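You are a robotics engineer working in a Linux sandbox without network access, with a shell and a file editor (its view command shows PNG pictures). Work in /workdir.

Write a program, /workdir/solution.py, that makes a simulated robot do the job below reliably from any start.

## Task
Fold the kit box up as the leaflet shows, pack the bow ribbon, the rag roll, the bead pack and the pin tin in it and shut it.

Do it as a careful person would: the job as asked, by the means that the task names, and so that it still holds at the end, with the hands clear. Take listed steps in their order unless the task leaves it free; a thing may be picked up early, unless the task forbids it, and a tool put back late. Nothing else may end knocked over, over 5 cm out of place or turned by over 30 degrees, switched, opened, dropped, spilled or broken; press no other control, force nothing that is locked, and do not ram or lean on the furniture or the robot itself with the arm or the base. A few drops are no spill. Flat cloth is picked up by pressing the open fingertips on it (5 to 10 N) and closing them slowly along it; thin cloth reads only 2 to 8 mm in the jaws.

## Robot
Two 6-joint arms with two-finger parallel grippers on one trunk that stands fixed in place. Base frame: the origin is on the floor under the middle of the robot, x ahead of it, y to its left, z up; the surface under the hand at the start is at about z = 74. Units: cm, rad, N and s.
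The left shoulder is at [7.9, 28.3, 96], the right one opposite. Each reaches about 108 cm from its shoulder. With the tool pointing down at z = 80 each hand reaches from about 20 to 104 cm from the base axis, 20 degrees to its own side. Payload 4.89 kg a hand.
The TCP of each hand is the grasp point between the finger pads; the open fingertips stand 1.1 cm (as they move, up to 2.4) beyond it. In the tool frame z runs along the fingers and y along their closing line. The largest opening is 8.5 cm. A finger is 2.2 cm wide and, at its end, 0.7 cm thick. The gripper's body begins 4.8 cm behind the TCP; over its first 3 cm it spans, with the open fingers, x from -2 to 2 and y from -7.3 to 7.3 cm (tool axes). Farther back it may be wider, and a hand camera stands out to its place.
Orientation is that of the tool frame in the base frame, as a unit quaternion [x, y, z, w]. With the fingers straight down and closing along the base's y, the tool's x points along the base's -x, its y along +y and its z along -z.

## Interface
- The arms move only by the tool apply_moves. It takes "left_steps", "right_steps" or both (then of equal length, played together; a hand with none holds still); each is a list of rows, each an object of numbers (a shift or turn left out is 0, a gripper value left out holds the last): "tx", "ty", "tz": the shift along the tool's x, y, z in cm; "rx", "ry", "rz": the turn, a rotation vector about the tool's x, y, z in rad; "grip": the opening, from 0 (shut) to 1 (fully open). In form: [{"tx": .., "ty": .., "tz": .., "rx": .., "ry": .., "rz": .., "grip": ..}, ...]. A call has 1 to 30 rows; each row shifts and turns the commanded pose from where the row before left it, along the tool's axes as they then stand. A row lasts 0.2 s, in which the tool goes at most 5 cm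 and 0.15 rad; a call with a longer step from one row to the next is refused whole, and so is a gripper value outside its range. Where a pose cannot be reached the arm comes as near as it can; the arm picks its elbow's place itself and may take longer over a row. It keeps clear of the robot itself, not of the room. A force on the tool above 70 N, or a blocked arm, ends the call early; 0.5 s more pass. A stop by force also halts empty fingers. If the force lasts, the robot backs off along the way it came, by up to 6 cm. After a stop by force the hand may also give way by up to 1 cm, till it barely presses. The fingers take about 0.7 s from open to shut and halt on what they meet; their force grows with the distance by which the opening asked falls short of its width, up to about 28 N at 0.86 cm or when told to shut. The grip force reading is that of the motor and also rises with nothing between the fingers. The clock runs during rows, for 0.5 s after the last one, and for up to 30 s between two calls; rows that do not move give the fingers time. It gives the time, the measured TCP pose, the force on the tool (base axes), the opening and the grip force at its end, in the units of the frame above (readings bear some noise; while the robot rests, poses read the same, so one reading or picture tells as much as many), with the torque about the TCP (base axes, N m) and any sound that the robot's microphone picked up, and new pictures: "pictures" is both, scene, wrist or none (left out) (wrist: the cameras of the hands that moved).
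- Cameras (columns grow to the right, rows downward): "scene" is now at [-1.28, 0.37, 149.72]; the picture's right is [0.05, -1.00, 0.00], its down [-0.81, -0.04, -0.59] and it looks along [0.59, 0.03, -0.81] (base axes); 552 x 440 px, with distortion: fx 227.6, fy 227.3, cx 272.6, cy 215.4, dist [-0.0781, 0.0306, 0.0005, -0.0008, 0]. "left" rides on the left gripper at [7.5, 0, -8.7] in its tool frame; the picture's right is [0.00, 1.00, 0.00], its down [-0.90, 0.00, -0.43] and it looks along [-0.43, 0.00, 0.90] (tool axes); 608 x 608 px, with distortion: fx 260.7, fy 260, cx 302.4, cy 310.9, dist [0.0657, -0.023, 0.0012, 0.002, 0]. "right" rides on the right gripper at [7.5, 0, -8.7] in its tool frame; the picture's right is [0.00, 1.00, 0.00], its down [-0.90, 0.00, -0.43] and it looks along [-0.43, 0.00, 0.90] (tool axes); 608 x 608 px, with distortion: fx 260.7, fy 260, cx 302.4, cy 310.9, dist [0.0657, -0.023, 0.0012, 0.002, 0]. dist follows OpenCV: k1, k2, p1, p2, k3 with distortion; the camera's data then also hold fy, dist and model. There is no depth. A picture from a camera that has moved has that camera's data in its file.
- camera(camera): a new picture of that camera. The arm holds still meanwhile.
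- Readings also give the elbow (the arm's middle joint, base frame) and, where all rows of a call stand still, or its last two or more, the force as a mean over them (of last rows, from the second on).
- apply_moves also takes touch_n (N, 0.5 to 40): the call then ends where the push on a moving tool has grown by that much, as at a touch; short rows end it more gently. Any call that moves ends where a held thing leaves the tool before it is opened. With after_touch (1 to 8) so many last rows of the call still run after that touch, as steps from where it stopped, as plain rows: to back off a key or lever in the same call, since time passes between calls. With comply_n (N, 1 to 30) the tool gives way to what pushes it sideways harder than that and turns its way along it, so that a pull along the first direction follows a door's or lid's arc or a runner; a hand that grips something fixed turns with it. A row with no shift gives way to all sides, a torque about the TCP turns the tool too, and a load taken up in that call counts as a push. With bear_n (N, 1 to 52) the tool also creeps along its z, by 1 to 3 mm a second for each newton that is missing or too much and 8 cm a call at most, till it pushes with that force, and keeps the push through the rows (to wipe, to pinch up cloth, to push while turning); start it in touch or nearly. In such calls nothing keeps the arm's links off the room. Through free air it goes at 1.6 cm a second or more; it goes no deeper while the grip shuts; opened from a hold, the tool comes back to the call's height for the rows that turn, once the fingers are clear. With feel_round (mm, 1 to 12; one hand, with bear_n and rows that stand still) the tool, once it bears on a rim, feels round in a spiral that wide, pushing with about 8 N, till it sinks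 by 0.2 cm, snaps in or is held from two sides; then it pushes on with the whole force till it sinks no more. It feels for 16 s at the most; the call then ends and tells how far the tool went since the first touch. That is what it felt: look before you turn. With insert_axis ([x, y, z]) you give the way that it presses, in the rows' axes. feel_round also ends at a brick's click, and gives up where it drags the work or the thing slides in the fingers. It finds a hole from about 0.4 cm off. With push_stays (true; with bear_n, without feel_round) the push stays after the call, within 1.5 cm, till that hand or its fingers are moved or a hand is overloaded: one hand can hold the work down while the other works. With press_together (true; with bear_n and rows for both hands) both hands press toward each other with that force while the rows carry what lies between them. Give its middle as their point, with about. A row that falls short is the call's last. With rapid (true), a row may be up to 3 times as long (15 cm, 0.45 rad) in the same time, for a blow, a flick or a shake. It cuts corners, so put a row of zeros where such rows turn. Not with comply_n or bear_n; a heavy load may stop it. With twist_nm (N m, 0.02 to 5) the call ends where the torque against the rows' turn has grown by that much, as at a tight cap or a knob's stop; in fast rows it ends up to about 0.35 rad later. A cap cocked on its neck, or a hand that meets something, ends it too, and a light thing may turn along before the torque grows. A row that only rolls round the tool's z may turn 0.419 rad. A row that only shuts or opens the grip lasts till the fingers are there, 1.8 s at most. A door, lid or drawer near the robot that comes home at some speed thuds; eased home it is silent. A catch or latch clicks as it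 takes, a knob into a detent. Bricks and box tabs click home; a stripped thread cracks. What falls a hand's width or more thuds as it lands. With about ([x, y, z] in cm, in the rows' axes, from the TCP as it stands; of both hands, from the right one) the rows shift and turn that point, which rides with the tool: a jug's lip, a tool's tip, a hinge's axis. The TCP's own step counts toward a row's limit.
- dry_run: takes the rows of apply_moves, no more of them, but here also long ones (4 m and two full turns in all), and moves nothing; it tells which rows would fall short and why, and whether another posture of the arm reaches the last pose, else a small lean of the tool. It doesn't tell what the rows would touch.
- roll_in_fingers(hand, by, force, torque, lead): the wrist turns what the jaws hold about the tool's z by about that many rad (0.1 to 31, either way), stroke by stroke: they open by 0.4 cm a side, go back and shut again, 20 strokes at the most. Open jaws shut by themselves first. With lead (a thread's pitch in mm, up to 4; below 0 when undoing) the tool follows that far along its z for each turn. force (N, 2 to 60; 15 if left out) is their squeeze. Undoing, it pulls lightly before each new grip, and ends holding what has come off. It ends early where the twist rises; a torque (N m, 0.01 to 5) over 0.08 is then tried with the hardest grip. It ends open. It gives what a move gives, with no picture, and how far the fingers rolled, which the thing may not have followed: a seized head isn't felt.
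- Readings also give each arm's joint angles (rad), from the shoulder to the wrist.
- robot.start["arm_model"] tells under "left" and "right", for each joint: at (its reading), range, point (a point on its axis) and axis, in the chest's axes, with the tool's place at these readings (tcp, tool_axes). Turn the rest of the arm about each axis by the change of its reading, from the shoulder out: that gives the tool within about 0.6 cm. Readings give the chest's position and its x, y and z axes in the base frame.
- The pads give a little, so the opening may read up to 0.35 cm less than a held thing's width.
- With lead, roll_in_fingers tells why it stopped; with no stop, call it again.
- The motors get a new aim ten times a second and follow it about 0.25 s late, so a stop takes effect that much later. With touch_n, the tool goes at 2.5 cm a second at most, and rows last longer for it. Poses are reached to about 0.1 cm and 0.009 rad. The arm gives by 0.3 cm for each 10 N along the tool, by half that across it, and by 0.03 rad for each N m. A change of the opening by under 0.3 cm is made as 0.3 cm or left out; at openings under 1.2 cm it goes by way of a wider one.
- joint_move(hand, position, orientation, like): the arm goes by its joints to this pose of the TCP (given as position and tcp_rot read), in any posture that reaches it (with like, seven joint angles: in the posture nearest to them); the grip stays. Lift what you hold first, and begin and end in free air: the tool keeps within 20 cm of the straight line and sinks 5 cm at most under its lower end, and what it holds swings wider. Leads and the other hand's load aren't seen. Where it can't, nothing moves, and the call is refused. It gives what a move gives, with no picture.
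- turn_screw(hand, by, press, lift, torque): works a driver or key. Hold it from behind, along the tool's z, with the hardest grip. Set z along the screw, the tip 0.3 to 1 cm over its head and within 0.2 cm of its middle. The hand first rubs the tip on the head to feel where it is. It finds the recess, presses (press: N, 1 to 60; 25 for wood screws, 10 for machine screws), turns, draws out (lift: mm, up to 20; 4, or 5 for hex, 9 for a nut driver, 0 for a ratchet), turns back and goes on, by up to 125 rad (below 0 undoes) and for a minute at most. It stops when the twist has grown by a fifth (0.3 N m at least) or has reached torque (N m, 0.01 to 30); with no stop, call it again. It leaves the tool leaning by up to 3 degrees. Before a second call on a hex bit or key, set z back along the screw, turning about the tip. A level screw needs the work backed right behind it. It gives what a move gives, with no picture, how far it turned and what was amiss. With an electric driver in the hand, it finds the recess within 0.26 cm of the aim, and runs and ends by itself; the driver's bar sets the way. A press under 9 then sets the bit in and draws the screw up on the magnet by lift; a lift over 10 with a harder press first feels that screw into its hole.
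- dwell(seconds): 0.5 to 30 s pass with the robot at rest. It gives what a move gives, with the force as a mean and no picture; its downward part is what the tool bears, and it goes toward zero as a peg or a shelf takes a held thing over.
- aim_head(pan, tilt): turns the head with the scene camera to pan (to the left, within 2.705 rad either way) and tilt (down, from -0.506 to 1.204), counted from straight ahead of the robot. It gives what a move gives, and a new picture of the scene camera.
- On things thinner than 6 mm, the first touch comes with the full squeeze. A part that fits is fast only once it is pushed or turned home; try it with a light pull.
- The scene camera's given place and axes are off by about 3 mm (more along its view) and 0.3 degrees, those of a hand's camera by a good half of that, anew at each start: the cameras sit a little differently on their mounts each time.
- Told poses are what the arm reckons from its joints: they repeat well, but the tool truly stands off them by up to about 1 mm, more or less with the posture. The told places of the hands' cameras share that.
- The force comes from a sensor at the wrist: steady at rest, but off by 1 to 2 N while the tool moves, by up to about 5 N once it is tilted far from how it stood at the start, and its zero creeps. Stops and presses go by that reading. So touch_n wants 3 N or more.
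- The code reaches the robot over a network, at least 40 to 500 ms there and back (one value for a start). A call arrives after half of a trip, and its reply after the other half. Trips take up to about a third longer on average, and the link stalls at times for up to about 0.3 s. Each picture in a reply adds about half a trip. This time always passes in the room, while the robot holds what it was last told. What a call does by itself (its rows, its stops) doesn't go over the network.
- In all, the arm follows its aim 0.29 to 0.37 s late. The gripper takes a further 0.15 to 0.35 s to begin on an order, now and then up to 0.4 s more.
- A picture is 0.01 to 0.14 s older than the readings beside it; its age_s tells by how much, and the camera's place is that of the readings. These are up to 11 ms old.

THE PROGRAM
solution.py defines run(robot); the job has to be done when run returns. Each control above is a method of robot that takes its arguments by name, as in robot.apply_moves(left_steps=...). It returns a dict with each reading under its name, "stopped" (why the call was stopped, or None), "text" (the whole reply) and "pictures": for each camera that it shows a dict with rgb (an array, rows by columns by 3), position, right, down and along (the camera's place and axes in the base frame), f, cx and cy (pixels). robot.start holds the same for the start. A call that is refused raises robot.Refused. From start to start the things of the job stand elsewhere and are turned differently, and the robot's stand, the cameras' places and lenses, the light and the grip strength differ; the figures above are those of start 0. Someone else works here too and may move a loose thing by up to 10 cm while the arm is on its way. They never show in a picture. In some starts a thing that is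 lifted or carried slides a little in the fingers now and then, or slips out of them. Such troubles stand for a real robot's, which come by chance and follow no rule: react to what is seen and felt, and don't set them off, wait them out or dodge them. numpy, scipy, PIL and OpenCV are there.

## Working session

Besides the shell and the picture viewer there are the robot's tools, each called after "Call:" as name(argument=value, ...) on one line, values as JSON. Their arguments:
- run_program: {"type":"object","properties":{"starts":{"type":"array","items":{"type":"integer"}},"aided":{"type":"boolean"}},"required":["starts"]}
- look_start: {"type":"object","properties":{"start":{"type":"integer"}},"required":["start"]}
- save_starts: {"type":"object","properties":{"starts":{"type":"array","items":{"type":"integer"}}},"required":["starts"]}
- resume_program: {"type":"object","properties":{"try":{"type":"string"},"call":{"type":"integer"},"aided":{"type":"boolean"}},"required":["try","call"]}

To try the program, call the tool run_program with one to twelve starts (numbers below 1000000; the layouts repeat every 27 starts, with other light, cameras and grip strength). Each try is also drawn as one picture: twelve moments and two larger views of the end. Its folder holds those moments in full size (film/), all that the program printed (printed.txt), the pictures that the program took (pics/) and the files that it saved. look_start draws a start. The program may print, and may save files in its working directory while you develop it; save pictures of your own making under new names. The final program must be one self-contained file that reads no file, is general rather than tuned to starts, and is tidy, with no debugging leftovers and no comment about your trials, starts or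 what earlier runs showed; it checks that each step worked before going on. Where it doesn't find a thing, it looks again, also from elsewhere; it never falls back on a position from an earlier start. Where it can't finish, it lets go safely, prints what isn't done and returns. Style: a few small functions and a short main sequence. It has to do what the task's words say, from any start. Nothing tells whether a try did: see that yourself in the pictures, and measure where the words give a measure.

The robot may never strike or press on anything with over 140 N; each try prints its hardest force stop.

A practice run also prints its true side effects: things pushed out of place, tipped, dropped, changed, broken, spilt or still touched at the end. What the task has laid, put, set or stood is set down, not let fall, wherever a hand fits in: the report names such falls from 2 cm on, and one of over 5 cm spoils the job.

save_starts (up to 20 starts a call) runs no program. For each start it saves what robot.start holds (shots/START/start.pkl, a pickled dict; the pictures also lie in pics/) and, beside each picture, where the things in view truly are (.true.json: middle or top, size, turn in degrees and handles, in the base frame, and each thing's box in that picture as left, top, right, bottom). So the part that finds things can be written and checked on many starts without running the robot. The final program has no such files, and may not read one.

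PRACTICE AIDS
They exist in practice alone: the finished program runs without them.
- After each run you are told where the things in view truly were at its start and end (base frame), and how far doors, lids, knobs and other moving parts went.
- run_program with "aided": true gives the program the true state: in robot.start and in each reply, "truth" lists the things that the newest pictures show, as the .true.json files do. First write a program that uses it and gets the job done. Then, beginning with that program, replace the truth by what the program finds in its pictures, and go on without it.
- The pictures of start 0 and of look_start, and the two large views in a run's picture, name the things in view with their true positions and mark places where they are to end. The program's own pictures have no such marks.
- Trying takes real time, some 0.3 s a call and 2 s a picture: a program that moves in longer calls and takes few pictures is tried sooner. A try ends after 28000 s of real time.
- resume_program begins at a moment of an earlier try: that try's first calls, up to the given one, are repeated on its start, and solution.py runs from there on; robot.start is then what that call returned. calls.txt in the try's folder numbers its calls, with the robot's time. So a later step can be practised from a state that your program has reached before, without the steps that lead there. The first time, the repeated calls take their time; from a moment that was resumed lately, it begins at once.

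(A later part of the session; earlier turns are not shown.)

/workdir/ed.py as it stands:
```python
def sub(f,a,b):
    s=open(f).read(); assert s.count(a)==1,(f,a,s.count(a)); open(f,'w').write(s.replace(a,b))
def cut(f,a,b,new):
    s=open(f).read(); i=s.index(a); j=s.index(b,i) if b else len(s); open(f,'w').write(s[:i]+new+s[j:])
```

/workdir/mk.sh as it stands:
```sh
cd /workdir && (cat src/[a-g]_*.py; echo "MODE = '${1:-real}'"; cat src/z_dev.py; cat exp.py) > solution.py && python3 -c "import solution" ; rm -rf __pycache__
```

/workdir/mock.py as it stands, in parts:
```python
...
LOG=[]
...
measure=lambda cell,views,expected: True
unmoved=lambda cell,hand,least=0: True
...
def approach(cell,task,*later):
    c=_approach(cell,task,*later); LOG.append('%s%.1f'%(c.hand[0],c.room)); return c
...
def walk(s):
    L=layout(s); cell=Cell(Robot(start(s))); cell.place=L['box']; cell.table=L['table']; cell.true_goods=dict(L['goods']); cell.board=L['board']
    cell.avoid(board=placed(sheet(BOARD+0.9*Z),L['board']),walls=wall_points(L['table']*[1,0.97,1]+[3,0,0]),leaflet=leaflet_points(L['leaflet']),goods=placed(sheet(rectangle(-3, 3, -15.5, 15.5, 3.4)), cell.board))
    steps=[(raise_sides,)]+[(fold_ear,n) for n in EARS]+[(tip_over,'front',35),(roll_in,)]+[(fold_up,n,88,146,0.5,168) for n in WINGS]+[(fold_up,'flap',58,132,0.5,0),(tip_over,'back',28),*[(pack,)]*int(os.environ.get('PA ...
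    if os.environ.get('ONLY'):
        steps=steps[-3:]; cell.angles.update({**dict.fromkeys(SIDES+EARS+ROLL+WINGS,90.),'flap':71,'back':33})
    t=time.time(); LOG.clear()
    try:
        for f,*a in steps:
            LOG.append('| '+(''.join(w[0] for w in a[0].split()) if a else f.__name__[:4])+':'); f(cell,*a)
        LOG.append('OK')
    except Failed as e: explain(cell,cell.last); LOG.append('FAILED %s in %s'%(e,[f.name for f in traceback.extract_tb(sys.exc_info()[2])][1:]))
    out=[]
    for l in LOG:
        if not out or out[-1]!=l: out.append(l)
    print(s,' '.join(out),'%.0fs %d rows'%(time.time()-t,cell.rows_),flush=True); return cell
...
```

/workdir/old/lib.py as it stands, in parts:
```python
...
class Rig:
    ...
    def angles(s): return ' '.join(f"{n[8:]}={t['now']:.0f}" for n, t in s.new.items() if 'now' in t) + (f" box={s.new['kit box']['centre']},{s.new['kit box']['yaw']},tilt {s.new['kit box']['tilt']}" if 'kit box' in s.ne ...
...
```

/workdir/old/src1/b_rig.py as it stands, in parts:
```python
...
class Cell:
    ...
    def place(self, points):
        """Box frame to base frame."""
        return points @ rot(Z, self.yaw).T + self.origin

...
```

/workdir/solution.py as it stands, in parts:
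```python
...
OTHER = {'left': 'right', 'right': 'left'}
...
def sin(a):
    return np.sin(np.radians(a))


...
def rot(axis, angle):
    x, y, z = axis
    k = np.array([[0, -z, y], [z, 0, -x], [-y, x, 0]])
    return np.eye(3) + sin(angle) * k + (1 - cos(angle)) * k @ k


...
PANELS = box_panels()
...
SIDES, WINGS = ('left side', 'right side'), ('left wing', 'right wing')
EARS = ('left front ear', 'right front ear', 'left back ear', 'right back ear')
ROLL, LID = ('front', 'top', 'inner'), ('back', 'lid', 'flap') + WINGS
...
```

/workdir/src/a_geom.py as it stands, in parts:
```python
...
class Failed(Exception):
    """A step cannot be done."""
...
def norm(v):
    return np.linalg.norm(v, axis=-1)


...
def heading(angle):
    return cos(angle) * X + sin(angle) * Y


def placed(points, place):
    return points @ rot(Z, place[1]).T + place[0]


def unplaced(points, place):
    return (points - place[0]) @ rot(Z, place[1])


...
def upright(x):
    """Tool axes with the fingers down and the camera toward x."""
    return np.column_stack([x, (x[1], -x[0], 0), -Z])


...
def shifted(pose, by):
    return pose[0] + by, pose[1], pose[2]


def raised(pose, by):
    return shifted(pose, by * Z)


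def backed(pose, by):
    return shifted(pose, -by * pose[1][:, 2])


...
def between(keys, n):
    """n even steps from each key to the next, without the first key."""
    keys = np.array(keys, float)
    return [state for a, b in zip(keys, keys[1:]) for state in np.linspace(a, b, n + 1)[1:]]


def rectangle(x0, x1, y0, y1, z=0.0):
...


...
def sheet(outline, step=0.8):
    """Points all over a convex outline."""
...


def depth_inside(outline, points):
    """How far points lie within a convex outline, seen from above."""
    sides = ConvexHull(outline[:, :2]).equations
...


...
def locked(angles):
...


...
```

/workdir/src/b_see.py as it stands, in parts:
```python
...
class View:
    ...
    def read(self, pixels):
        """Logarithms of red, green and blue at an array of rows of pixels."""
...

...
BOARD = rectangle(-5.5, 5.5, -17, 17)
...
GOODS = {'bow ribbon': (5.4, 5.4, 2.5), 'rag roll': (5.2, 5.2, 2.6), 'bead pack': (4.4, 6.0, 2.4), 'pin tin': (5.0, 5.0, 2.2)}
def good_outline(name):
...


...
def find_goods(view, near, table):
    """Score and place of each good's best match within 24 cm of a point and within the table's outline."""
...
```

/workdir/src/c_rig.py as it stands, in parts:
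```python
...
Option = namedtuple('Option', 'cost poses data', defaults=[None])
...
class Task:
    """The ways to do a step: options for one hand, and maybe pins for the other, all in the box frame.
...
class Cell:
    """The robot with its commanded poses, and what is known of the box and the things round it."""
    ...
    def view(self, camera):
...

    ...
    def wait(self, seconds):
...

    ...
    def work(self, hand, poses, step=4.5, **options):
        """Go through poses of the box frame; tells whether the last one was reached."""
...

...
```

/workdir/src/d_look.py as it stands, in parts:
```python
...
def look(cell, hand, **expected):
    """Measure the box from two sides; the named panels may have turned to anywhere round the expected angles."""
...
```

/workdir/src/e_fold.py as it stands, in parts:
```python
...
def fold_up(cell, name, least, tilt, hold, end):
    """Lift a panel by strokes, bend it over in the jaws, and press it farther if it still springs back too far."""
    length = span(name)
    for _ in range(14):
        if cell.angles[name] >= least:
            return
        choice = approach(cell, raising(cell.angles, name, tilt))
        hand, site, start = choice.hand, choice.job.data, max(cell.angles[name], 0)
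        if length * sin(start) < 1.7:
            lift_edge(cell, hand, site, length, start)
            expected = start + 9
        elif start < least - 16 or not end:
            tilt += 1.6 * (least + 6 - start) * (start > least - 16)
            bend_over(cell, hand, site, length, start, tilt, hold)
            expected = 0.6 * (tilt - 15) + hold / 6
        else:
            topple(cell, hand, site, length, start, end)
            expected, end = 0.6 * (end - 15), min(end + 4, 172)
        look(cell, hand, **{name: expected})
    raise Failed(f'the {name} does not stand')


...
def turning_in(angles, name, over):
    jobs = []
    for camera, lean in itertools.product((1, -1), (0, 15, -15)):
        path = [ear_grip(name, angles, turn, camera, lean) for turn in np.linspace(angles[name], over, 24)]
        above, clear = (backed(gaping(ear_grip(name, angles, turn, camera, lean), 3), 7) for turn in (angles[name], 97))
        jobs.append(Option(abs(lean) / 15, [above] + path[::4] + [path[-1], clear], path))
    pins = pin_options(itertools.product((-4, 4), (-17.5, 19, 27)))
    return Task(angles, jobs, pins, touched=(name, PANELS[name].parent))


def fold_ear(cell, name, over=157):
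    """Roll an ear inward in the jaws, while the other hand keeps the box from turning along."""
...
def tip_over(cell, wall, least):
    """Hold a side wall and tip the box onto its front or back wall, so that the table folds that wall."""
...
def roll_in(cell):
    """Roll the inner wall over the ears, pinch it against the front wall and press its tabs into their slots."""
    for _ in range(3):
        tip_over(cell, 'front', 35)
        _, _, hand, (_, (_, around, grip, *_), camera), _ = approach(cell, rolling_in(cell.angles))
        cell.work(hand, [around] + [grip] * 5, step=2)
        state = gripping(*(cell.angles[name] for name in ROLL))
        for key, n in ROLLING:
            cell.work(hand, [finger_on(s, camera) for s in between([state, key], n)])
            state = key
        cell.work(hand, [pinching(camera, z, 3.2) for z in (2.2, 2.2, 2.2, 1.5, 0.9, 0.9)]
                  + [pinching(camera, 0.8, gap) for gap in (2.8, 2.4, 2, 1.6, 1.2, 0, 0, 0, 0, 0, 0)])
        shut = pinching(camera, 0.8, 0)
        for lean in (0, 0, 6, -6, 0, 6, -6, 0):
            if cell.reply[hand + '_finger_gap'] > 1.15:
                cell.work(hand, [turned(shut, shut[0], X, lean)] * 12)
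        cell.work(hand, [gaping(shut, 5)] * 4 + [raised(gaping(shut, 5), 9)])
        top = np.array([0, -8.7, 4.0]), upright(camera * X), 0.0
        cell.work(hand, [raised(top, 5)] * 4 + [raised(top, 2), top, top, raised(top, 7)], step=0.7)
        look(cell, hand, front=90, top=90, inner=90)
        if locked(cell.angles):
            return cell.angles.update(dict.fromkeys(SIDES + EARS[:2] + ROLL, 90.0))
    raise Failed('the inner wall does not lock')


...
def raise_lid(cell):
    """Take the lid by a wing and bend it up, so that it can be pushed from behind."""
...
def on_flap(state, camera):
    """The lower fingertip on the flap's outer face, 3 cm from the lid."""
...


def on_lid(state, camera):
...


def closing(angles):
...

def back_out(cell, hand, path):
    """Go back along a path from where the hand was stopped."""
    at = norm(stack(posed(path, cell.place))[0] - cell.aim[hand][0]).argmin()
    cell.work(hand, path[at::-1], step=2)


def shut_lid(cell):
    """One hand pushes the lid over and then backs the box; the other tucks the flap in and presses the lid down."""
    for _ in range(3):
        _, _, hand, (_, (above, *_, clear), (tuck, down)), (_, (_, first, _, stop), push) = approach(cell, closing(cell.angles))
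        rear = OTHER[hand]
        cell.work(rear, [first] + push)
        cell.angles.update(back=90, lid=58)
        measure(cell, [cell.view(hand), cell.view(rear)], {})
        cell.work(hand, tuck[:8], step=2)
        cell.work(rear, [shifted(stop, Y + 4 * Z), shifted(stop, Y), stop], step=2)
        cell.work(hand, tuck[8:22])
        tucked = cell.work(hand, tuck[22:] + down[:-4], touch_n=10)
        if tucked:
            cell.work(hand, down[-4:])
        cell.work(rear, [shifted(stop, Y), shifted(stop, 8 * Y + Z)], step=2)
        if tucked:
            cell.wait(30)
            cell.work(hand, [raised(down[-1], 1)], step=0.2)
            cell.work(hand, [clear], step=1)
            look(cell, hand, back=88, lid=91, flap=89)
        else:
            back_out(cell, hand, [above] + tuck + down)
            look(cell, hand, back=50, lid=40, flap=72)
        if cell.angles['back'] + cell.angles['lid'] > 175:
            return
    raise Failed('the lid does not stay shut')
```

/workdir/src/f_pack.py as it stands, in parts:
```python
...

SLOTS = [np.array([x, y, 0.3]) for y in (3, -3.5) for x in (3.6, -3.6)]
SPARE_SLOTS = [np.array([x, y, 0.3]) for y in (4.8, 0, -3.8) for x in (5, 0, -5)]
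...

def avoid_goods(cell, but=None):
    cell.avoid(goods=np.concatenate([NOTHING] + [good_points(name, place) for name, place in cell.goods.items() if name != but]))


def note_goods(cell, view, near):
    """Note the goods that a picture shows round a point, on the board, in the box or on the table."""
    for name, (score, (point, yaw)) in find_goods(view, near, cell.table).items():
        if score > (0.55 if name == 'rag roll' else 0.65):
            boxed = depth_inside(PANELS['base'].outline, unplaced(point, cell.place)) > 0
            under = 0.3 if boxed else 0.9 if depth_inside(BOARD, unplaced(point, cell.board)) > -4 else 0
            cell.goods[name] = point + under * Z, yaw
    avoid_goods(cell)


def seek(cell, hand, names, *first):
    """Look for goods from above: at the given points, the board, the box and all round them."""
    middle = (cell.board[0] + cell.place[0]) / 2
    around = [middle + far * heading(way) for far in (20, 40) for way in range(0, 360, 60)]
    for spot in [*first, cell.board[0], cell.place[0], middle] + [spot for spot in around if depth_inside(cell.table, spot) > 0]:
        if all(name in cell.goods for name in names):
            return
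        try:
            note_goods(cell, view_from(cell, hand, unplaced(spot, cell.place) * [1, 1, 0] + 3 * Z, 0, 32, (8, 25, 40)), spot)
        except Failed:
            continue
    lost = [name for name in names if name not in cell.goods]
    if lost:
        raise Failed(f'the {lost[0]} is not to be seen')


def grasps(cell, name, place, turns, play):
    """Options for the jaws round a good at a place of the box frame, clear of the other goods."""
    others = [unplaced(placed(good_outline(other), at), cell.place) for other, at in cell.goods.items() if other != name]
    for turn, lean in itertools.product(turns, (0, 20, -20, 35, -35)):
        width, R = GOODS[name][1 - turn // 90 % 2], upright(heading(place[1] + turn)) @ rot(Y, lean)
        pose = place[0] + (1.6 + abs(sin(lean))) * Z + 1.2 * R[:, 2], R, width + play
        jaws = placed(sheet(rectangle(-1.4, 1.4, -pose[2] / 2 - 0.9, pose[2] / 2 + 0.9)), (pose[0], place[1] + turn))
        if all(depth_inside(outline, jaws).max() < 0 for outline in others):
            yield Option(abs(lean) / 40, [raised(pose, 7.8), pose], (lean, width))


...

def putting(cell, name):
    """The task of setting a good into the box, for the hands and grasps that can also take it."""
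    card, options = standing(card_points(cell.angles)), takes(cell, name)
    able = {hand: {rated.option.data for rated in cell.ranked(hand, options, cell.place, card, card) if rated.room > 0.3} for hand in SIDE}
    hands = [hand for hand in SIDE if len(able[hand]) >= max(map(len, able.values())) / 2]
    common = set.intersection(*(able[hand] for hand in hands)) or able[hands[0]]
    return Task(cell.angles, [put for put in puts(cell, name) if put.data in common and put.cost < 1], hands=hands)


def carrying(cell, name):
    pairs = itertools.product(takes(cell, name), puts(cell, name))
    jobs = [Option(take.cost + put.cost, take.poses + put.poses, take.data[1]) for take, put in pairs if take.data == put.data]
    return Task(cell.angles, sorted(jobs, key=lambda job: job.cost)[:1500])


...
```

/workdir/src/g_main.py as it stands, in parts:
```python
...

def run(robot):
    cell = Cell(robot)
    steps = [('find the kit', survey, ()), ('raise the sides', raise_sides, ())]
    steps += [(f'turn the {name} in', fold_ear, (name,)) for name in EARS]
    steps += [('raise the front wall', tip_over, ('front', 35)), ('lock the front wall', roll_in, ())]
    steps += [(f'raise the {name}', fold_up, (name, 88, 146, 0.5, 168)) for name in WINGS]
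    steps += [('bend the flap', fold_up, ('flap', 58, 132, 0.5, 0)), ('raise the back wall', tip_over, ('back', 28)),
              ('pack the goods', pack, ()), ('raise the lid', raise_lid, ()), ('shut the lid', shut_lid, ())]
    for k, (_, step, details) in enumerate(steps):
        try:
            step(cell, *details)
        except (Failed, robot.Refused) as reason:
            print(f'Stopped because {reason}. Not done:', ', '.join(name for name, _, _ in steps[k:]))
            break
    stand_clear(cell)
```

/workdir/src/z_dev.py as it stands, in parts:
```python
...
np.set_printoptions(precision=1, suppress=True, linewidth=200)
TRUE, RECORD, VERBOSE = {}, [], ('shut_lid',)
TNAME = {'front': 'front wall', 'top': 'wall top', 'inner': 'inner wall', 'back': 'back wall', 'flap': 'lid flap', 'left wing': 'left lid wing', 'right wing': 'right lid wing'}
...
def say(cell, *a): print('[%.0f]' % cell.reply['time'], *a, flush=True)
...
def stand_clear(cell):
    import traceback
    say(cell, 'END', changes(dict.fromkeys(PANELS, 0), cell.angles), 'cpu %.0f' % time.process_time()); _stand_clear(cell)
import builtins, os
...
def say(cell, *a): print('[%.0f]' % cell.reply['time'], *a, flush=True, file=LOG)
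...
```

```bash
cd /workdir && python3 - <<'E'
from ed import *
f='src/f_pack.py'
cut(f,'SLOTS = [','def avoid_goods','''SLOTS = [np.array([x, y, 0.3]) for y in (3.8, -3.5) for x in (3.6, -3.6)]
NUDGES = sorted(np.array(list(itertools.product(*[np.linspace(-1.4, 1.4, 5)] * 2, [0]))), key=norm)
HOLD = rectangle(-9.1, 9.1, -7.3, 8.9)


def packed(cell, name):
    """Whether a good was seen in the box, clear of where the flap and the wings go in."""
    return name in cell.goods and depth_inside(HOLD, unplaced(placed(good_outline(name), cell.goods[name]), cell.place)).min() > 0


''')
cut(f,'def note_goods','def seek','''def note_goods(cell, view, near):
    """Note the goods that a picture shows round a point; a faint match counts only where no other good is known."""
    for name, (score, (point, yaw)) in sorted(find_goods(view, near, cell.table).items(), key=lambda item: -item[1][0]):
        vacant = all(norm((point - at)[:2]) > 3.5 for other, (at, _) in cell.goods.items() if other != name)
        if score > (0.5 if name == 'rag roll' and name not in cell.goods and vacant else 0.65):
            boxed = depth_inside(PANELS['base'].outline, unplaced(point, cell.place)) > 0
            under = 0.3 if boxed else 0.9 if depth_inside(BOARD, unplaced(point, cell.board)) > -4 else 0
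            cell.goods[name] = point + under * Z, yaw
    avoid_goods(cell)


''')
cut(f,'def grasps','def putting','''def clear_of_others(cell, name, points):
    """Whether points of the box frame lie outside all the other goods."""
    points = placed(points, cell.place)
    return all(depth_inside(placed(good_outline(other), at), points).max() < 0 for other, at in cell.goods.items() if other != name)


def grasps(cell, name, place, turn, play):
    """Options for the jaws round a good at a place of the box frame, if they fit in there."""
    width = GOODS[name][1 - turn // 90 % 2]
    half = (width + play) / 2 + 0.9
    if not clear_of_others(cell, name, placed(sheet(rectangle(-1.4, 1.4, -half, half)), (place[0], place[1] + turn))):
        return []
    axes = {lean: upright(heading(place[1] + turn)) @ rot(Y, lean) for lean in (0, 20, -20, 35, -35)}
    poses = {lean: (place[0] + (1.6 + abs(sin(lean))) * Z + 1.2 * R[:, 2], R, width + play) for lean, R in axes.items()}
    return [Option(abs(lean) / 40, [raised(pose, 7.8), pose], (lean, width)) for lean, pose in poses.items()]


def takes(cell, name):
    point, yaw = cell.goods[name]
    turns = range(0, 360, 90 if name == 'bead pack' else 30)
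    return [option for turn in turns for option in grasps(cell, name, (unplaced(point, cell.place), yaw - cell.place[1]), turn, 2)]


def puts(cell, name):
    """Options as near as may be to the good's own slot in the box, or to another."""
    yaw, options = 90 * (GOODS[name][0] == GOODS[name][1]), []
    for (owner, slot), turn in itertools.product(zip(GOODS, SLOTS), (0, 90, 180, 270)):
        for nudge in NUDGES:
            rim = placed(1.13 * sheet(good_outline(name)), (slot + nudge, yaw))
            found = depth_inside(HOLD, rim).min() > 0 and clear_of_others(cell, name, rim) and grasps(cell, name, (slot + nudge, yaw), turn, 0.9)
            if found:
                options += [option._replace(cost=option.cost + norm(nudge) / 4 + 1.5 * (owner != name)) for option in found]
                break
    return options


''')
sub(f,"if put.data in common and put.cost < 1]","if put.data in common and put.cost < 1.5]")
sub(f,"    return Task(cell.angles, sorted(jobs, key=lambda job: job.cost)[:1500])\n","    return Task(cell.angles, jobs)\n")
f='src/e_fold.py'
cut(f,"    jobs = []\n    for camera in (1, -1):\n        poses = [on_flap","def back_out",'''    jobs = []
    for camera in (1, -1):
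        poses = [on_flap(state, camera) for state in tuck]
        down = [on_lid(state, camera) for state in between([(168.5, 30, poses[-1][2]), (170, 15, 5.2), (175, 8, 5.5), (181.5, 8, 5.5)], 7)]
        block, paths = (np.array([0, -10.1, 3.5]), poses[0][1], 0.0), ([on_flap(state, camera) for state in tuck[:1] + between(tuck, 7)], down)
        jobs.append(Option(0, [backed(block, 8), block, backed(poses[0], 6)] + poses + down[-1:] + [raised(down[-1], 7)], paths))
    return Task(angles, jobs, pins, touched=ROLL, held=LID)


''')
cut(f,"def shut_lid","",'''def push_lid(cell, hand, ready, block, above, push):
    """Push the lid over from behind, while a fingertip at the front wall keeps the box from sliding off."""
    cell.work(hand, [backed(block, 2), block], step=2)
    cell.work(OTHER[hand], push[:-7])
    cell.work(hand, [ready, above])
    cell.work(OTHER[hand], push[-7:])
    cell.angles.update(back=90, lid=58)
    return measure(cell, [cell.view(hand), cell.view(OTHER[hand])], {}) or unmoved(cell, hand, 0.4)


def tuck_in(cell, hand, above, tuck, down, stop):
    """Bend the flap in behind the front wall and press the lid down, while the other hand backs the box."""
    rear = OTHER[hand]
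    cell.work(hand, tuck[:8], step=2)
    cell.work(rear, [shifted(stop, Y + 4 * Z), shifted(stop, Y), stop], step=2)
    cell.work(hand, tuck[8:22])
    tucked = cell.work(hand, tuck[22:] + down[:-4], touch_n=10)
    if tucked:
        cell.work(hand, down[-4:])
    cell.work(rear, [shifted(stop, Y), shifted(stop, 8 * Y + Z)], step=2)
    if tucked:
        cell.wait(30)
        cell.work(hand, [raised(down[-1], 1)], step=0.2)
        cell.work(hand, [raised(down[-1], 7)], step=1)
    else:
        back_out(cell, hand, [above] + tuck + down)
    return tucked


def shut_lid(cell):
    for _ in range(3):
        if cell.angles['back'] + cell.angles['lid'] > 175:
            return
        raise_lid(cell)
        _, _, hand, (_, (ready, block, above, *_), (tuck, down)), (_, (behind, first, _, stop), push) = approach(cell, closing(cell.angles))
        if not push_lid(cell, hand, ready, block, above, [first] + push):
            cell.work(OTHER[hand], push[::-1] + [first, behind])
        elif tuck_in(cell, hand, above, tuck, down, stop):
            look(cell, hand, back=88, lid=91, flap=89)
            continue
        look(cell, hand, back=50, lid=40, flap=72)
    raise Failed('the lid does not stay shut')
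''')
sub(f,"""    for _ in range(3):
        tip_over(cell, 'front', 35)
""","""    for _ in range(3):
        if locked(cell.angles):
            return cell.angles.update(dict.fromkeys(SIDES + EARS[:2] + ROLL, 90.0))
        tip_over(cell, 'front', 35)
""")
sub(f,"""        look(cell, hand, front=90, top=90, inner=90)
        if locked(cell.angles):
            return cell.angles.update(dict.fromkeys(SIDES + EARS[:2] + ROLL, 90.0))
""","""        look(cell, hand, front=90, top=90, inner=90)
""")
sub(f,"    for _ in range(14):\n","    for _ in range(10):\n")
f='src/g_main.py'
cut(f,"def run(robot)","",'''def persist(cell, step, details):
    """Do a step; after a failure stand back, look again and take it up anew."""
    for tries_left in (2, 1, 0):
        try:
            if tries_left < 2:
                stand_clear(cell)
                if step is not survey:
                    look(cell, 'right')
            return step(cell, *details)
        except (Failed, cell.robot.Refused):
            if not tries_left:
                raise


def run(robot):
    cell = Cell(robot)
    steps = [('find the kit', survey, ()), ('raise the sides', raise_sides, ())]
    steps += [(f'turn the {name} in', fold_ear, (name,)) for name in EARS]
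    steps += [('roll the front wall in', roll_in, ())]
    steps += [(f'raise the {name}', fold_up, (name, 88, 146, 0.5, 168)) for name in WINGS]
    steps += [('bend the flap', fold_up, ('flap', 58, 132, 0.5, 0)), ('raise the back wall', tip_over, ('back', 28)),
              ('pack the goods', pack, ()), ('shut the lid', shut_lid, ())]
    for k, (_, step, details) in enumerate(steps):
        try:
            persist(cell, step, details)
        except (Failed, robot.Refused) as reason:
            print(f'Stopped because {reason}. Not done:', ', '.join(name for name, _, _ in steps[k:]))
            break
    stand_clear(cell)
''')
sub('src/z_dev.py',"VERBOSE = {}, [], ('shut_lid',)","VERBOSE = {}, [], ('tuck_in', 'push_lid')")
sub('src/z_dev.py',"say(cell, 'END', changes","say(cell, 'END', sys._getframe(1).f_code.co_name, FAILS[-1:], changes")
s=open('src/z_dev.py').read()+'''FAILS = []
Failed.__init__ = lambda self, *a: (FAILS.append(a[0]), print('      failed:', a[0], [sys._getframe(k).f_code.co_name for k in (1, 2, 3)], file=LOG, flush=True))[0]
'''
open('src/z_dev.py','w').write(s)
sub('mock.py',"(raise_lid,),(shut_lid,)]","(shut_lid,)]")
sub('mock.py',"steps=steps[-3:]","steps=steps[-2:]")
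E
export OMP_NUM_THREADS=1 OPENBLAS_NUM_THREADS=1; (ONLY=1 timeout 500 python3 mock.py 0 2 4 6 8 10 12 14 16 18 20 22 24 26 > o0.txt 2>&1 & ONLY=1 timeout 500 python3 mock.py 1 3 5 7 9 11 13 15 17 19 21 23 25 > o1.txt 2>&1; wait); cat o0.txt o1.txt | cut -c1-320
```

```text
0 | pack: l1.8/0.0 l2.1/1.0 l1.7/0.0 | shut: r2.5 l2.3 OK 5s 751 rows
2 | pack: r2.2/0.0 r1.1/0.0 r2.0/0.0 r1.7/0.0 | shut: r2.5 l2.3 OK 3s 804 rows
4 | pack: r1.9/0.0 r2.2/1.0 r1.7/0.0 | shut: r2.5 slide[ 0. -6.  6.] l1.7 OK 7s 854 rows
6 | pack: r2.1/0.0 r2.1/1.0 r1.8/0.0 r1.7/0.0 | shut: r2.5 slide[ 4. -4.  6.] l1.8 OK 7s 950 rows
8 | pack: r2.2/0.0 r1.1/0.0 r1.8/0.0 r1.7/0.0 | shut: r2.5 l1.9 OK 4s 705 rows
10 | pack: l1.9/0.0 l2.1/1.0 l1.9/0.0 l1.7/0.0 | shut: r2.5 l2.3 OK 3s 780 rows
12 | pack: l2.0/0.0 l2.2/1.0 l2.0/0.0 l1.7/0.0 | shut: l2.5 l1.9 OK 4s 699 rows
14 | pack: l1.9/0.0 l2.2/1.0 l1.8/0.0 l1.7/0.0 | shut: r2.5 l1.9 OK 4s 725 rows
16 | pack: r2.3/1.0 r1.1/0.0 l2.1/1.0 r1.7/0.0 | shut: r2.5 slide[-2.  0.  0.] l1.7 OK 6s 1008 rows
18 | pack: r2.0/0.0 r2.2/1.0 r1.7/0.0 r1.8/1.0 | shut: r2.5 slide[  4. -14.  12.] l1.5 OK 26s 916 rows
20 | pack: r2.3/1.0 r1.1/0.0 r2.2/1.0 r1.7/0.0 | shut: r2.5 slide[ -2. -12. -12.] l1.9 OK 18s 1009 rows
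22 | pack: l2.1/0.0 l2.2/1.0 l2.0/0.0 l1.7/0.0 | shut: r2.5 l1.9 OK 5s 770 rows
24 | pack: r1.9/0.0 r2.1/1.0 r2.0/0.0 r1.7/0.0 | shut: r2.5 slide[-2. -6. -6.] l1.5 OK 10s 908 rows
26 | pack: r2.3/1.0 r2.2/1.0 r1.7/0.0 | shut: r2.5 slide[ -4.  -4. -12.] l1.9 OK 10s 945 rows
1 | pack: r1.9/0.0 r1.1/0.0 r1.7/0.0 | shut: r2.5 slide[ 2. -4.  6.] l1.9 OK 5s 862 rows
3 | pack: r1.9/0.0 r2.2/1.0 r1.7/0.0 | shut: r2.5 l2.3 OK 4s 725 rows
5 | pack: r2.4/1.0 r1.1/0.0 r2.2/1.0 r1.7/0.0 | shut: r2.5 slide[-4. -2.  0.] l1.6 OK 5s 905 rows
7 | pack: r2.4/1.0 r1.1/0.0 r2.2/1.0 r1.7/0.0 | shut: r2.4 slide[-4. -8.  0.] l1.8 OK 8s 960 rows
9 | pack: r2.3/1.0 r1.1/0.0 r2.0/1.0 r1.7/0.0 | shut: r2.5 slide[-4. -2. -6.] l1.5 OK 5s 942 rows
11 | pack: r1.8/0.0 r1.1/0.0 r2.2/1.0 r1.7/0.0 | shut: r2.5 slide[-2. -2.  0.] l1.8 OK 7s 936 rows
13 | pack: l1.9/0.0 l2.2/1.0 l2.0/0.0 l1.7/0.0 | shut: r2.5 slide[ 0. -2. -6.] l2.0 OK 6s 814 rows
15 | pack: r2.1/0.0 r1.1/0.0 r1.9/0.0 l1.3/0.0 | shut: r2.5 l2.3 OK 6s 761 rows
17 | pack: r2.1/1.0 r1.1/0.0 r1.8/0.0 r1.7/0.0 | shut: r2.5 l1.9 OK 6s 705 rows
19 | pack: r2.2/1.0 r1.1/0.0 r1.7/0.0 | shut: r2.5 slide[ 2. -2.  6.] l1.5 OK 7s 746 rows
21 | pack: r2.0/0.0 r1.1/0.0 r1.9/0.0 r1.7/0.0 | shut: r2.5 slide[ -2. -10.   0.] l1.5 OK 17s 929 rows
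23 | pack: r1.9/0.0 r2.2/1.0 r2.0/0.0 r1.7/0.0 | shut: r2.5 slide[10. -8. 12.] l1.9 OK 14s 921 rows
25 | pack: r2.3/1.0 r1.1/0.0 r1.5/1.0 r1.7/0.0 | shut: r2.5 slide[ 2. -4.  6.] l1.9 OK 5s 1015 rows
```

```bash
cd /workdir && sh mk.sh real && wc -l solution.py
```

```text
1714 solution.py
```

Call:
run_program(starts=[30,31,33,34,36,43,45,46,47,48,49,52], aided=true)

```text
start 30: the program ran to its end; ended at 2074 s after 577 calls; force stops 0; side effects: none; picture: runs/088_start30/film.png
truly, at the start (base frame, cm): kit box middle [75.6, -17.0, 74.1], turned -137.0 degrees; bow ribbon middle [47.7, 0.0, 76.1], turned -53.0 degrees; kit box inside top [75.8, -17.1, 74.3], turned -137.0 degrees; rag roll middle [54.5, 5.1, 76.2], turned -53.0 degrees; bead pack middle [61.1, 10.0, 76.1], turned -53.0 degrees; pin tin middle [67.7, 14.9, 76.0], turned -53.0 degrees; kit box right front ear middle [58.3, -17.1, 74.1], turned to -0.0 degrees (shut 90.0, open 0.0); goods board middle [57.7, 7.5, 74.4], turned -53.0 degrees; kit box right side middle [66.3, -25.7, 74.1], turned to 0.0 degrees (shut 90.0, open 0.0); kit box front wall middle [67.6, -8.3, 74.1], turned to -0.0 degrees (shut 90.0, open 0.0); kit box wall top middle [65.5, -6.1, 74.1], turned to -0.0 degrees (shut 90.0, open 0.0); kit box inner wall middle [63.5, -4.0, 74.1], turned to -0.0 degrees (shut 90.0, open 0.0); kit box right back ear middle [74.3, -34.3, 74.1], turned to 0.0 degrees (shut 90.0, open 0.0); kit box back wall middle [83.7, -25.6, 74.1], turned to -0.0 degrees (shut 90.0, open 0.0); kit box left front ear middle [77.0, 0.4, 74.1], turned to -0.0 degrees (shut 90.0, open 0.0); kit box left side middle [85.0, -8.2, 74.1], turned to 0.0 degrees (shut 90.0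, open 0.0)
truly, at the end (base frame, cm): kit box middle [66.0, -11.9, 74.1], turned -116.0 degrees
truly, parts that move: kit box right front ear turns from 90 (shut) to 0 (open) degrees: -0 at the start, -24.2 to 155.9 on the way, 89.6 at the end; kit box right side turns from 90 (shut) to 0 (open) degrees: 0 at the start, 0 to 146.3 on the way, 89.8 at the end; kit box front wall turns from 90 (shut) to 0 (open) degrees: -0 at the start, -0.9 to 90.7 on the way, 89.5 at the end; kit box wall top turns from 90 (shut) to 0 (open) degrees: -0 at the start, -0.3 to 91.8 on the way, 87 at the end; kit box inner wall turns from 90 (shut) to 0 (open) degrees: -0 at the start, -0.1 to 109 on the way, 92.2 at the end; kit box right back ear turns from 90 (shut) to 0 (open) degrees: 0 at the start, -24.5 to 156.9 on the way, 89.5 at the end; kit box back wall turns from 90 (shut) to 0 (open) degrees: -0 at the start, -1.9 to 90.5 on the way, 87.7 at the end; kit box left front ear turns from 90 (shut) to 0 (open) degrees: -0 at the start, -15.7 to 156.8 on the way, 89.6 at the end

start 31: the program ran to its end; ended at 1181 s after 316 calls; force stops 0; side effects: none; picture: runs/088_start31/film.png
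truly, at the start (base frame, cm): kit box middle [40.0, -56.5, 74.1], turned 175.0 degrees; bow ribbon middle [67.8, -13.4, 76.1], turned 114.0 degrees; kit box inside top [40.0, -56.6, 74.3], turned 175.0 degrees; rag roll middle [60.0, -16.8, 76.2], turned 114.0 degrees; bead pack middle [52.5, -20.1, 76.1], turned 114.0 degrees; pin tin middle [44.8, -23.4, 76.0], turned 114.0 degrees; kit box left side middle [52.8, -57.6, 74.1], turned to 0.0 degrees (shut 90.0, open 0.0); kit box left front ear middle [53.8, -45.9, 74.1], turned to -0.0 degrees (shut 90.0, open 0.0); kit box front wall middle [41.1, -44.7, 74.1], turned to -0.0 degrees (shut 90.0, open 0.0); goods board middle [56.3, -18.4, 74.4], turned 114.0 degrees; kit box left back ear middle [51.7, -69.3, 74.1], turned to 0.0 degrees (shut 90.0, open 0.0); kit box back wall middle [38.9, -68.2, 74.1], turned to -0.0 degrees (shut 90.0, open 0.0); kit box wall top middle [41.3, -41.7, 74.1], turned to -0.0 degrees (shut 90.0, open 0.0); kit box inner wall middle [41.6, -38.8, 74.1], turned to -0.0 degrees (shut 90.0, open 0.0); kit box right side middle [27.2, -55.3, 74.1], turned to 0.0 degrees (shut 90.0, open 0.0); kit box right front ear middle [28.3, -43.6, 74.1], turned to -0.0 degrees (shut 90.0, open 0.0)
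truly, at the end (base frame, cm): kit box middle [49.3, -64.9, 74.1], turned 169.0 degrees; bow ribbon middle [67.8, -13.4, 76.1], turned 114.0 degrees; kit box inside top [49.3, -65.1, 74.3], turned 169.0 degrees; rag roll middle [60.0, -16.8, 76.2], turned 114.0 degrees; bead pack middle [52.5, -20.1, 76.1], turned 114.0 degrees; pin tin middle [44.8, -23.4, 76.0], turned 114.0 degrees; kit box inner wall middle [51.5, -53.2, 81.5], turned to 4.0 degrees (shut 90.0, open 0.0); kit box wall top middle [51.6, -52.6, 78.6], turned to 47.2 degrees (shut 90.0, open 0.0); kit box right front ear middle [43.7, -55.0, 76.9], turned to 93.1 degrees (shut 90.0, open 0.0); kit box right side middle [39.3, -63.0, 76.8], turned to 88.2 degrees (shut 90.0, open 0.0); kit box front wall middle [51.3, -54.2, 76.2], turned to 50.6 degrees (shut 90.0, open 0.0); kit box left front ear middle [58.2, -57.6, 77.0], turned to 91.4 degrees (shut 90.0, open 0.0); kit box right back ear middle [40.5, -72.3, 76.9], turned to 88.4 degrees (shut 90.0, open 0.0); kit box left side middle [59.5, -66.8, 76.8], turned to 86.0 degrees (shut 90.0, open 0.0); kit box left back ear middle [55.0, -74.8, 77.0], turned to 92.1 degrees (shut 90.0, open 0.0); kit box back wall middle [47.2, -76.5, 74.1], turned to 0.0 degrees (shut 90.0, open 0.0)
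truly, parts that move: kit box left side turns from 90 (shut) to 0 (open) degrees: 0 at the start, 0 to 144.6 on the way, 86 at the end; kit box left front ear turns from 90 (shut) to 0 (open) degrees: -0 at the start, -19.6 to 155.1 on the way, 91.4 at the end; kit box front wall turns from 90 (shut) to 0 (open) degrees: -0 at the start, -5.1 to 90.6 on the way, 50.6 at the end; kit box left back ear turns from 90 (shut) to 0 (open) degrees: 0 at the start, -19.9 to 155.6 on the way, 92.1 at the end; kit box back wall turns from 90 (shut) to 0 (open) degrees: -0 at the start, -1.9 to 1.7 on the way, 0 at the end; kit box wall top turns from 90 (shut) to 0 (open) degrees: -0 at the start, -1 to 95.7 on the way, 47.2 at the end; kit box inner wall turns from 90 (shut) to 0 (open) degrees: -0 at the start, -1 to 17 on the way, 4 at the end; kit box right side turns from 90 (shut) to 0 (open) degrees: 0 at the start, 0 to 146.7 on the way, 88.2 at the end
Stopped because there is no room for the hands. Not done: roll the front wall in, raise the left wing, raise the right wing, bend the flap, raise the back wall, pack the goods, shut the lid

start 33: the program ran to its end; ended at 2097 s after 567 calls; force stops 0; side effects: none; picture: runs/088_start33/film.png
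truly, at the start (base frame, cm): kit box middle [43.6, -53.3, 74.1], turned 157.0 degrees; bow ribbon middle [72.8, -27.5, 76.1], turned 77.0 degrees; kit box inside top [43.6, -53.5, 74.3], turned 157.0 degrees; rag roll middle [64.6, -25.6, 76.2], turned 77.0 degrees; bead pack middle [56.6, -23.8, 76.1], turned 77.0 degrees; pin tin middle [48.5, -22.0, 76.0], turned 77.0 degrees; kit box back wall middle [39.1, -64.3, 74.1], turned to -0.0 degrees (shut 90.0, open 0.0); kit box left back ear middle [50.9, -69.1, 74.1], turned to 0.0 degrees (shut 90.0, open 0.0); kit box lid middle [34.7, -74.7, 74.1], turned to 0.0 degrees (shut 90.0, open 0.0); kit box left lid wing middle [45.4, -79.6, 74.1], turned to 0.0 degrees (shut 90.0, open 0.0); kit box left side middle [55.5, -58.3, 74.1], turned to 0.0 degrees (shut 90.0, open 0.0); kit box right back ear middle [27.3, -59.2, 74.1], turned to 0.0 degrees (shut 90.0, open 0.0); kit box right lid wing middle [23.7, -70.4, 74.1], turned to 0.0 degrees (shut 90.0, open 0.0); kit box right side middle [31.8, -48.4, 74.1], turned to 0.0 degrees (shut 90.0, open 0.0); goods board middle [60.7, -24.8, 74.4], turned 77.0 degrees; kit box lid flap middle [30.5, -84.7, 74.1], turned to 0.0 degrees (shut 90.0, open 0.0)
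truly, at the end (base frame, cm): kit box middle [41.9, -50.2, 74.1], turned -178.0 degrees; kit box inside top [41.9, -50.4, 74.3], turned -178.0 degrees; kit box lid middle [42.0, -50.9, 79.6], turned to 91.5 degrees (shut 90.0, open 0.0); kit box back wall middle [42.2, -59.4, 76.8], turned to 87.6 degrees (shut 90.0, open 0.0); kit box left back ear middle [49.5, -58.8, 76.8], turned to 90.5 degrees (shut 90.0, open 0.0); kit box left lid wing middle [51.5, -50.2, 77.5], turned to 93.8 degrees (shut 90.0, open 0.0); kit box left side middle [52.1, -49.9, 76.8], turned to 89.5 degrees (shut 90.0, open 0.0); kit box right lid wing middle [32.4, -50.8, 77.5], turned to 92.8 degrees (shut 90.0, open 0.0); kit box wall top middle [41.7, -41.3, 79.5], turned to 89.9 degrees (shut 90.0, open 0.0); kit box right side middle [31.8, -50.5, 76.8], turned to 89.8 degrees (shut 90.0, open 0.0); kit box lid flap middle [41.7, -42.2, 77.5], turned to 88.1 degrees (shut 90.0, open 0.0); kit box inner wall middle [41.7, -41.7, 76.8], turned to 89.3 degrees (shut 90.0, open 0.0); kit box front wall middle [41.7, -41.0, 76.8], turned to 89.5 degrees (shut 90.0, open 0.0); box leaflet middle [77.3, -60.8, 87.3], turned -98.0 degrees
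truly, parts that move: kit box back wall turns from 90 (shut) to 0 (open) degrees: -0 at the start, -1.1 to 90.5 on the way, 87.6 at the end; kit box left back ear turns from 90 (shut) to 0 (open) degrees: 0 at the start, -21.8 to 155.8 on the way, 90.5 at the end; kit box lid turns from 90 (shut) to 0 (open) degrees: 0 at the start, -1.2 to 91.5 on the way, 91.5 at the end; kit box left lid wing turns from 90 (shut) to 0 (open) degrees: 0 at the start, 0 to 167.7 on the way, 93.8 at the end; kit box left side turns from 90 (shut) to 0 (open) degrees: 0 at the start, 0 to 145.3 on the way, 89.5 at the end; kit box right back ear turns from 90 (shut) to 0 (open) degrees: 0 at the start, -21.2 to 156.3 on the way, 91.3 at the end; kit box right lid wing turns from 90 (shut) to 0 (open) degrees: 0 at the start, 0 to 165.8 on the way, 92.8 at the end; kit box right side turns from 90 (shut) to 0 (open) degrees: 0 at the start, 0 to 145.1 on the way, 89.8 at the end

start 34: the program ran to its end; ended at 2229 s after 591 calls; force stops 0; side effects: none; picture: runs/088_start34/film.png
truly, at the start (base frame, cm): kit box middle [34.6, -58.5, 74.1], turned -174.0 degrees; bow ribbon middle [28.7, -23.3, 76.1], turned -95.0 degrees; kit box inside top [34.6, -58.6, 74.3], turned -174.0 degrees; rag roll middle [37.1, -24.0, 76.2], turned -95.0 degrees; bead pack middle [45.3, -24.7, 76.1], turned -95.0 degrees; pin tin middle [53.6, -25.4, 76.0], turned -95.0 degrees; kit box left side middle [47.4, -57.2, 74.1], turned to 0.0 degrees (shut 90.0, open 0.0); kit box front wall middle [33.5, -46.7, 74.1], turned to -0.0 degrees (shut 90.0, open 0.0); kit box left front ear middle [46.2, -45.5, 74.1], turned to -0.0 degrees (shut 90.0, open 0.0); kit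 box wall top middle [33.2, -43.7, 74.1], turned to -0.0 degrees (shut 90.0, open 0.0); kit box back wall middle [35.8, -70.2, 74.1], turned to -0.0 degrees (shut 90.0, open 0.0); goods board middle [41.1, -24.4, 74.4], turned -95.0 degrees; kit box left back ear middle [48.5, -68.9, 74.1], turned to 0.0 degrees (shut 90.0, open 0.0); kit box inner wall middle [32.9, -40.8, 74.1], turned to -0.0 degrees (shut 90.0, open 0.0); kit box right side middle [21.9, -59.7, 74.1], turned to 0.0 degrees (shut 90.0, open 0.0); kit box right front ear middle [20.8, -48.0, 74.1], turned to -0.0 degrees (shut 90.0, open 0.0)
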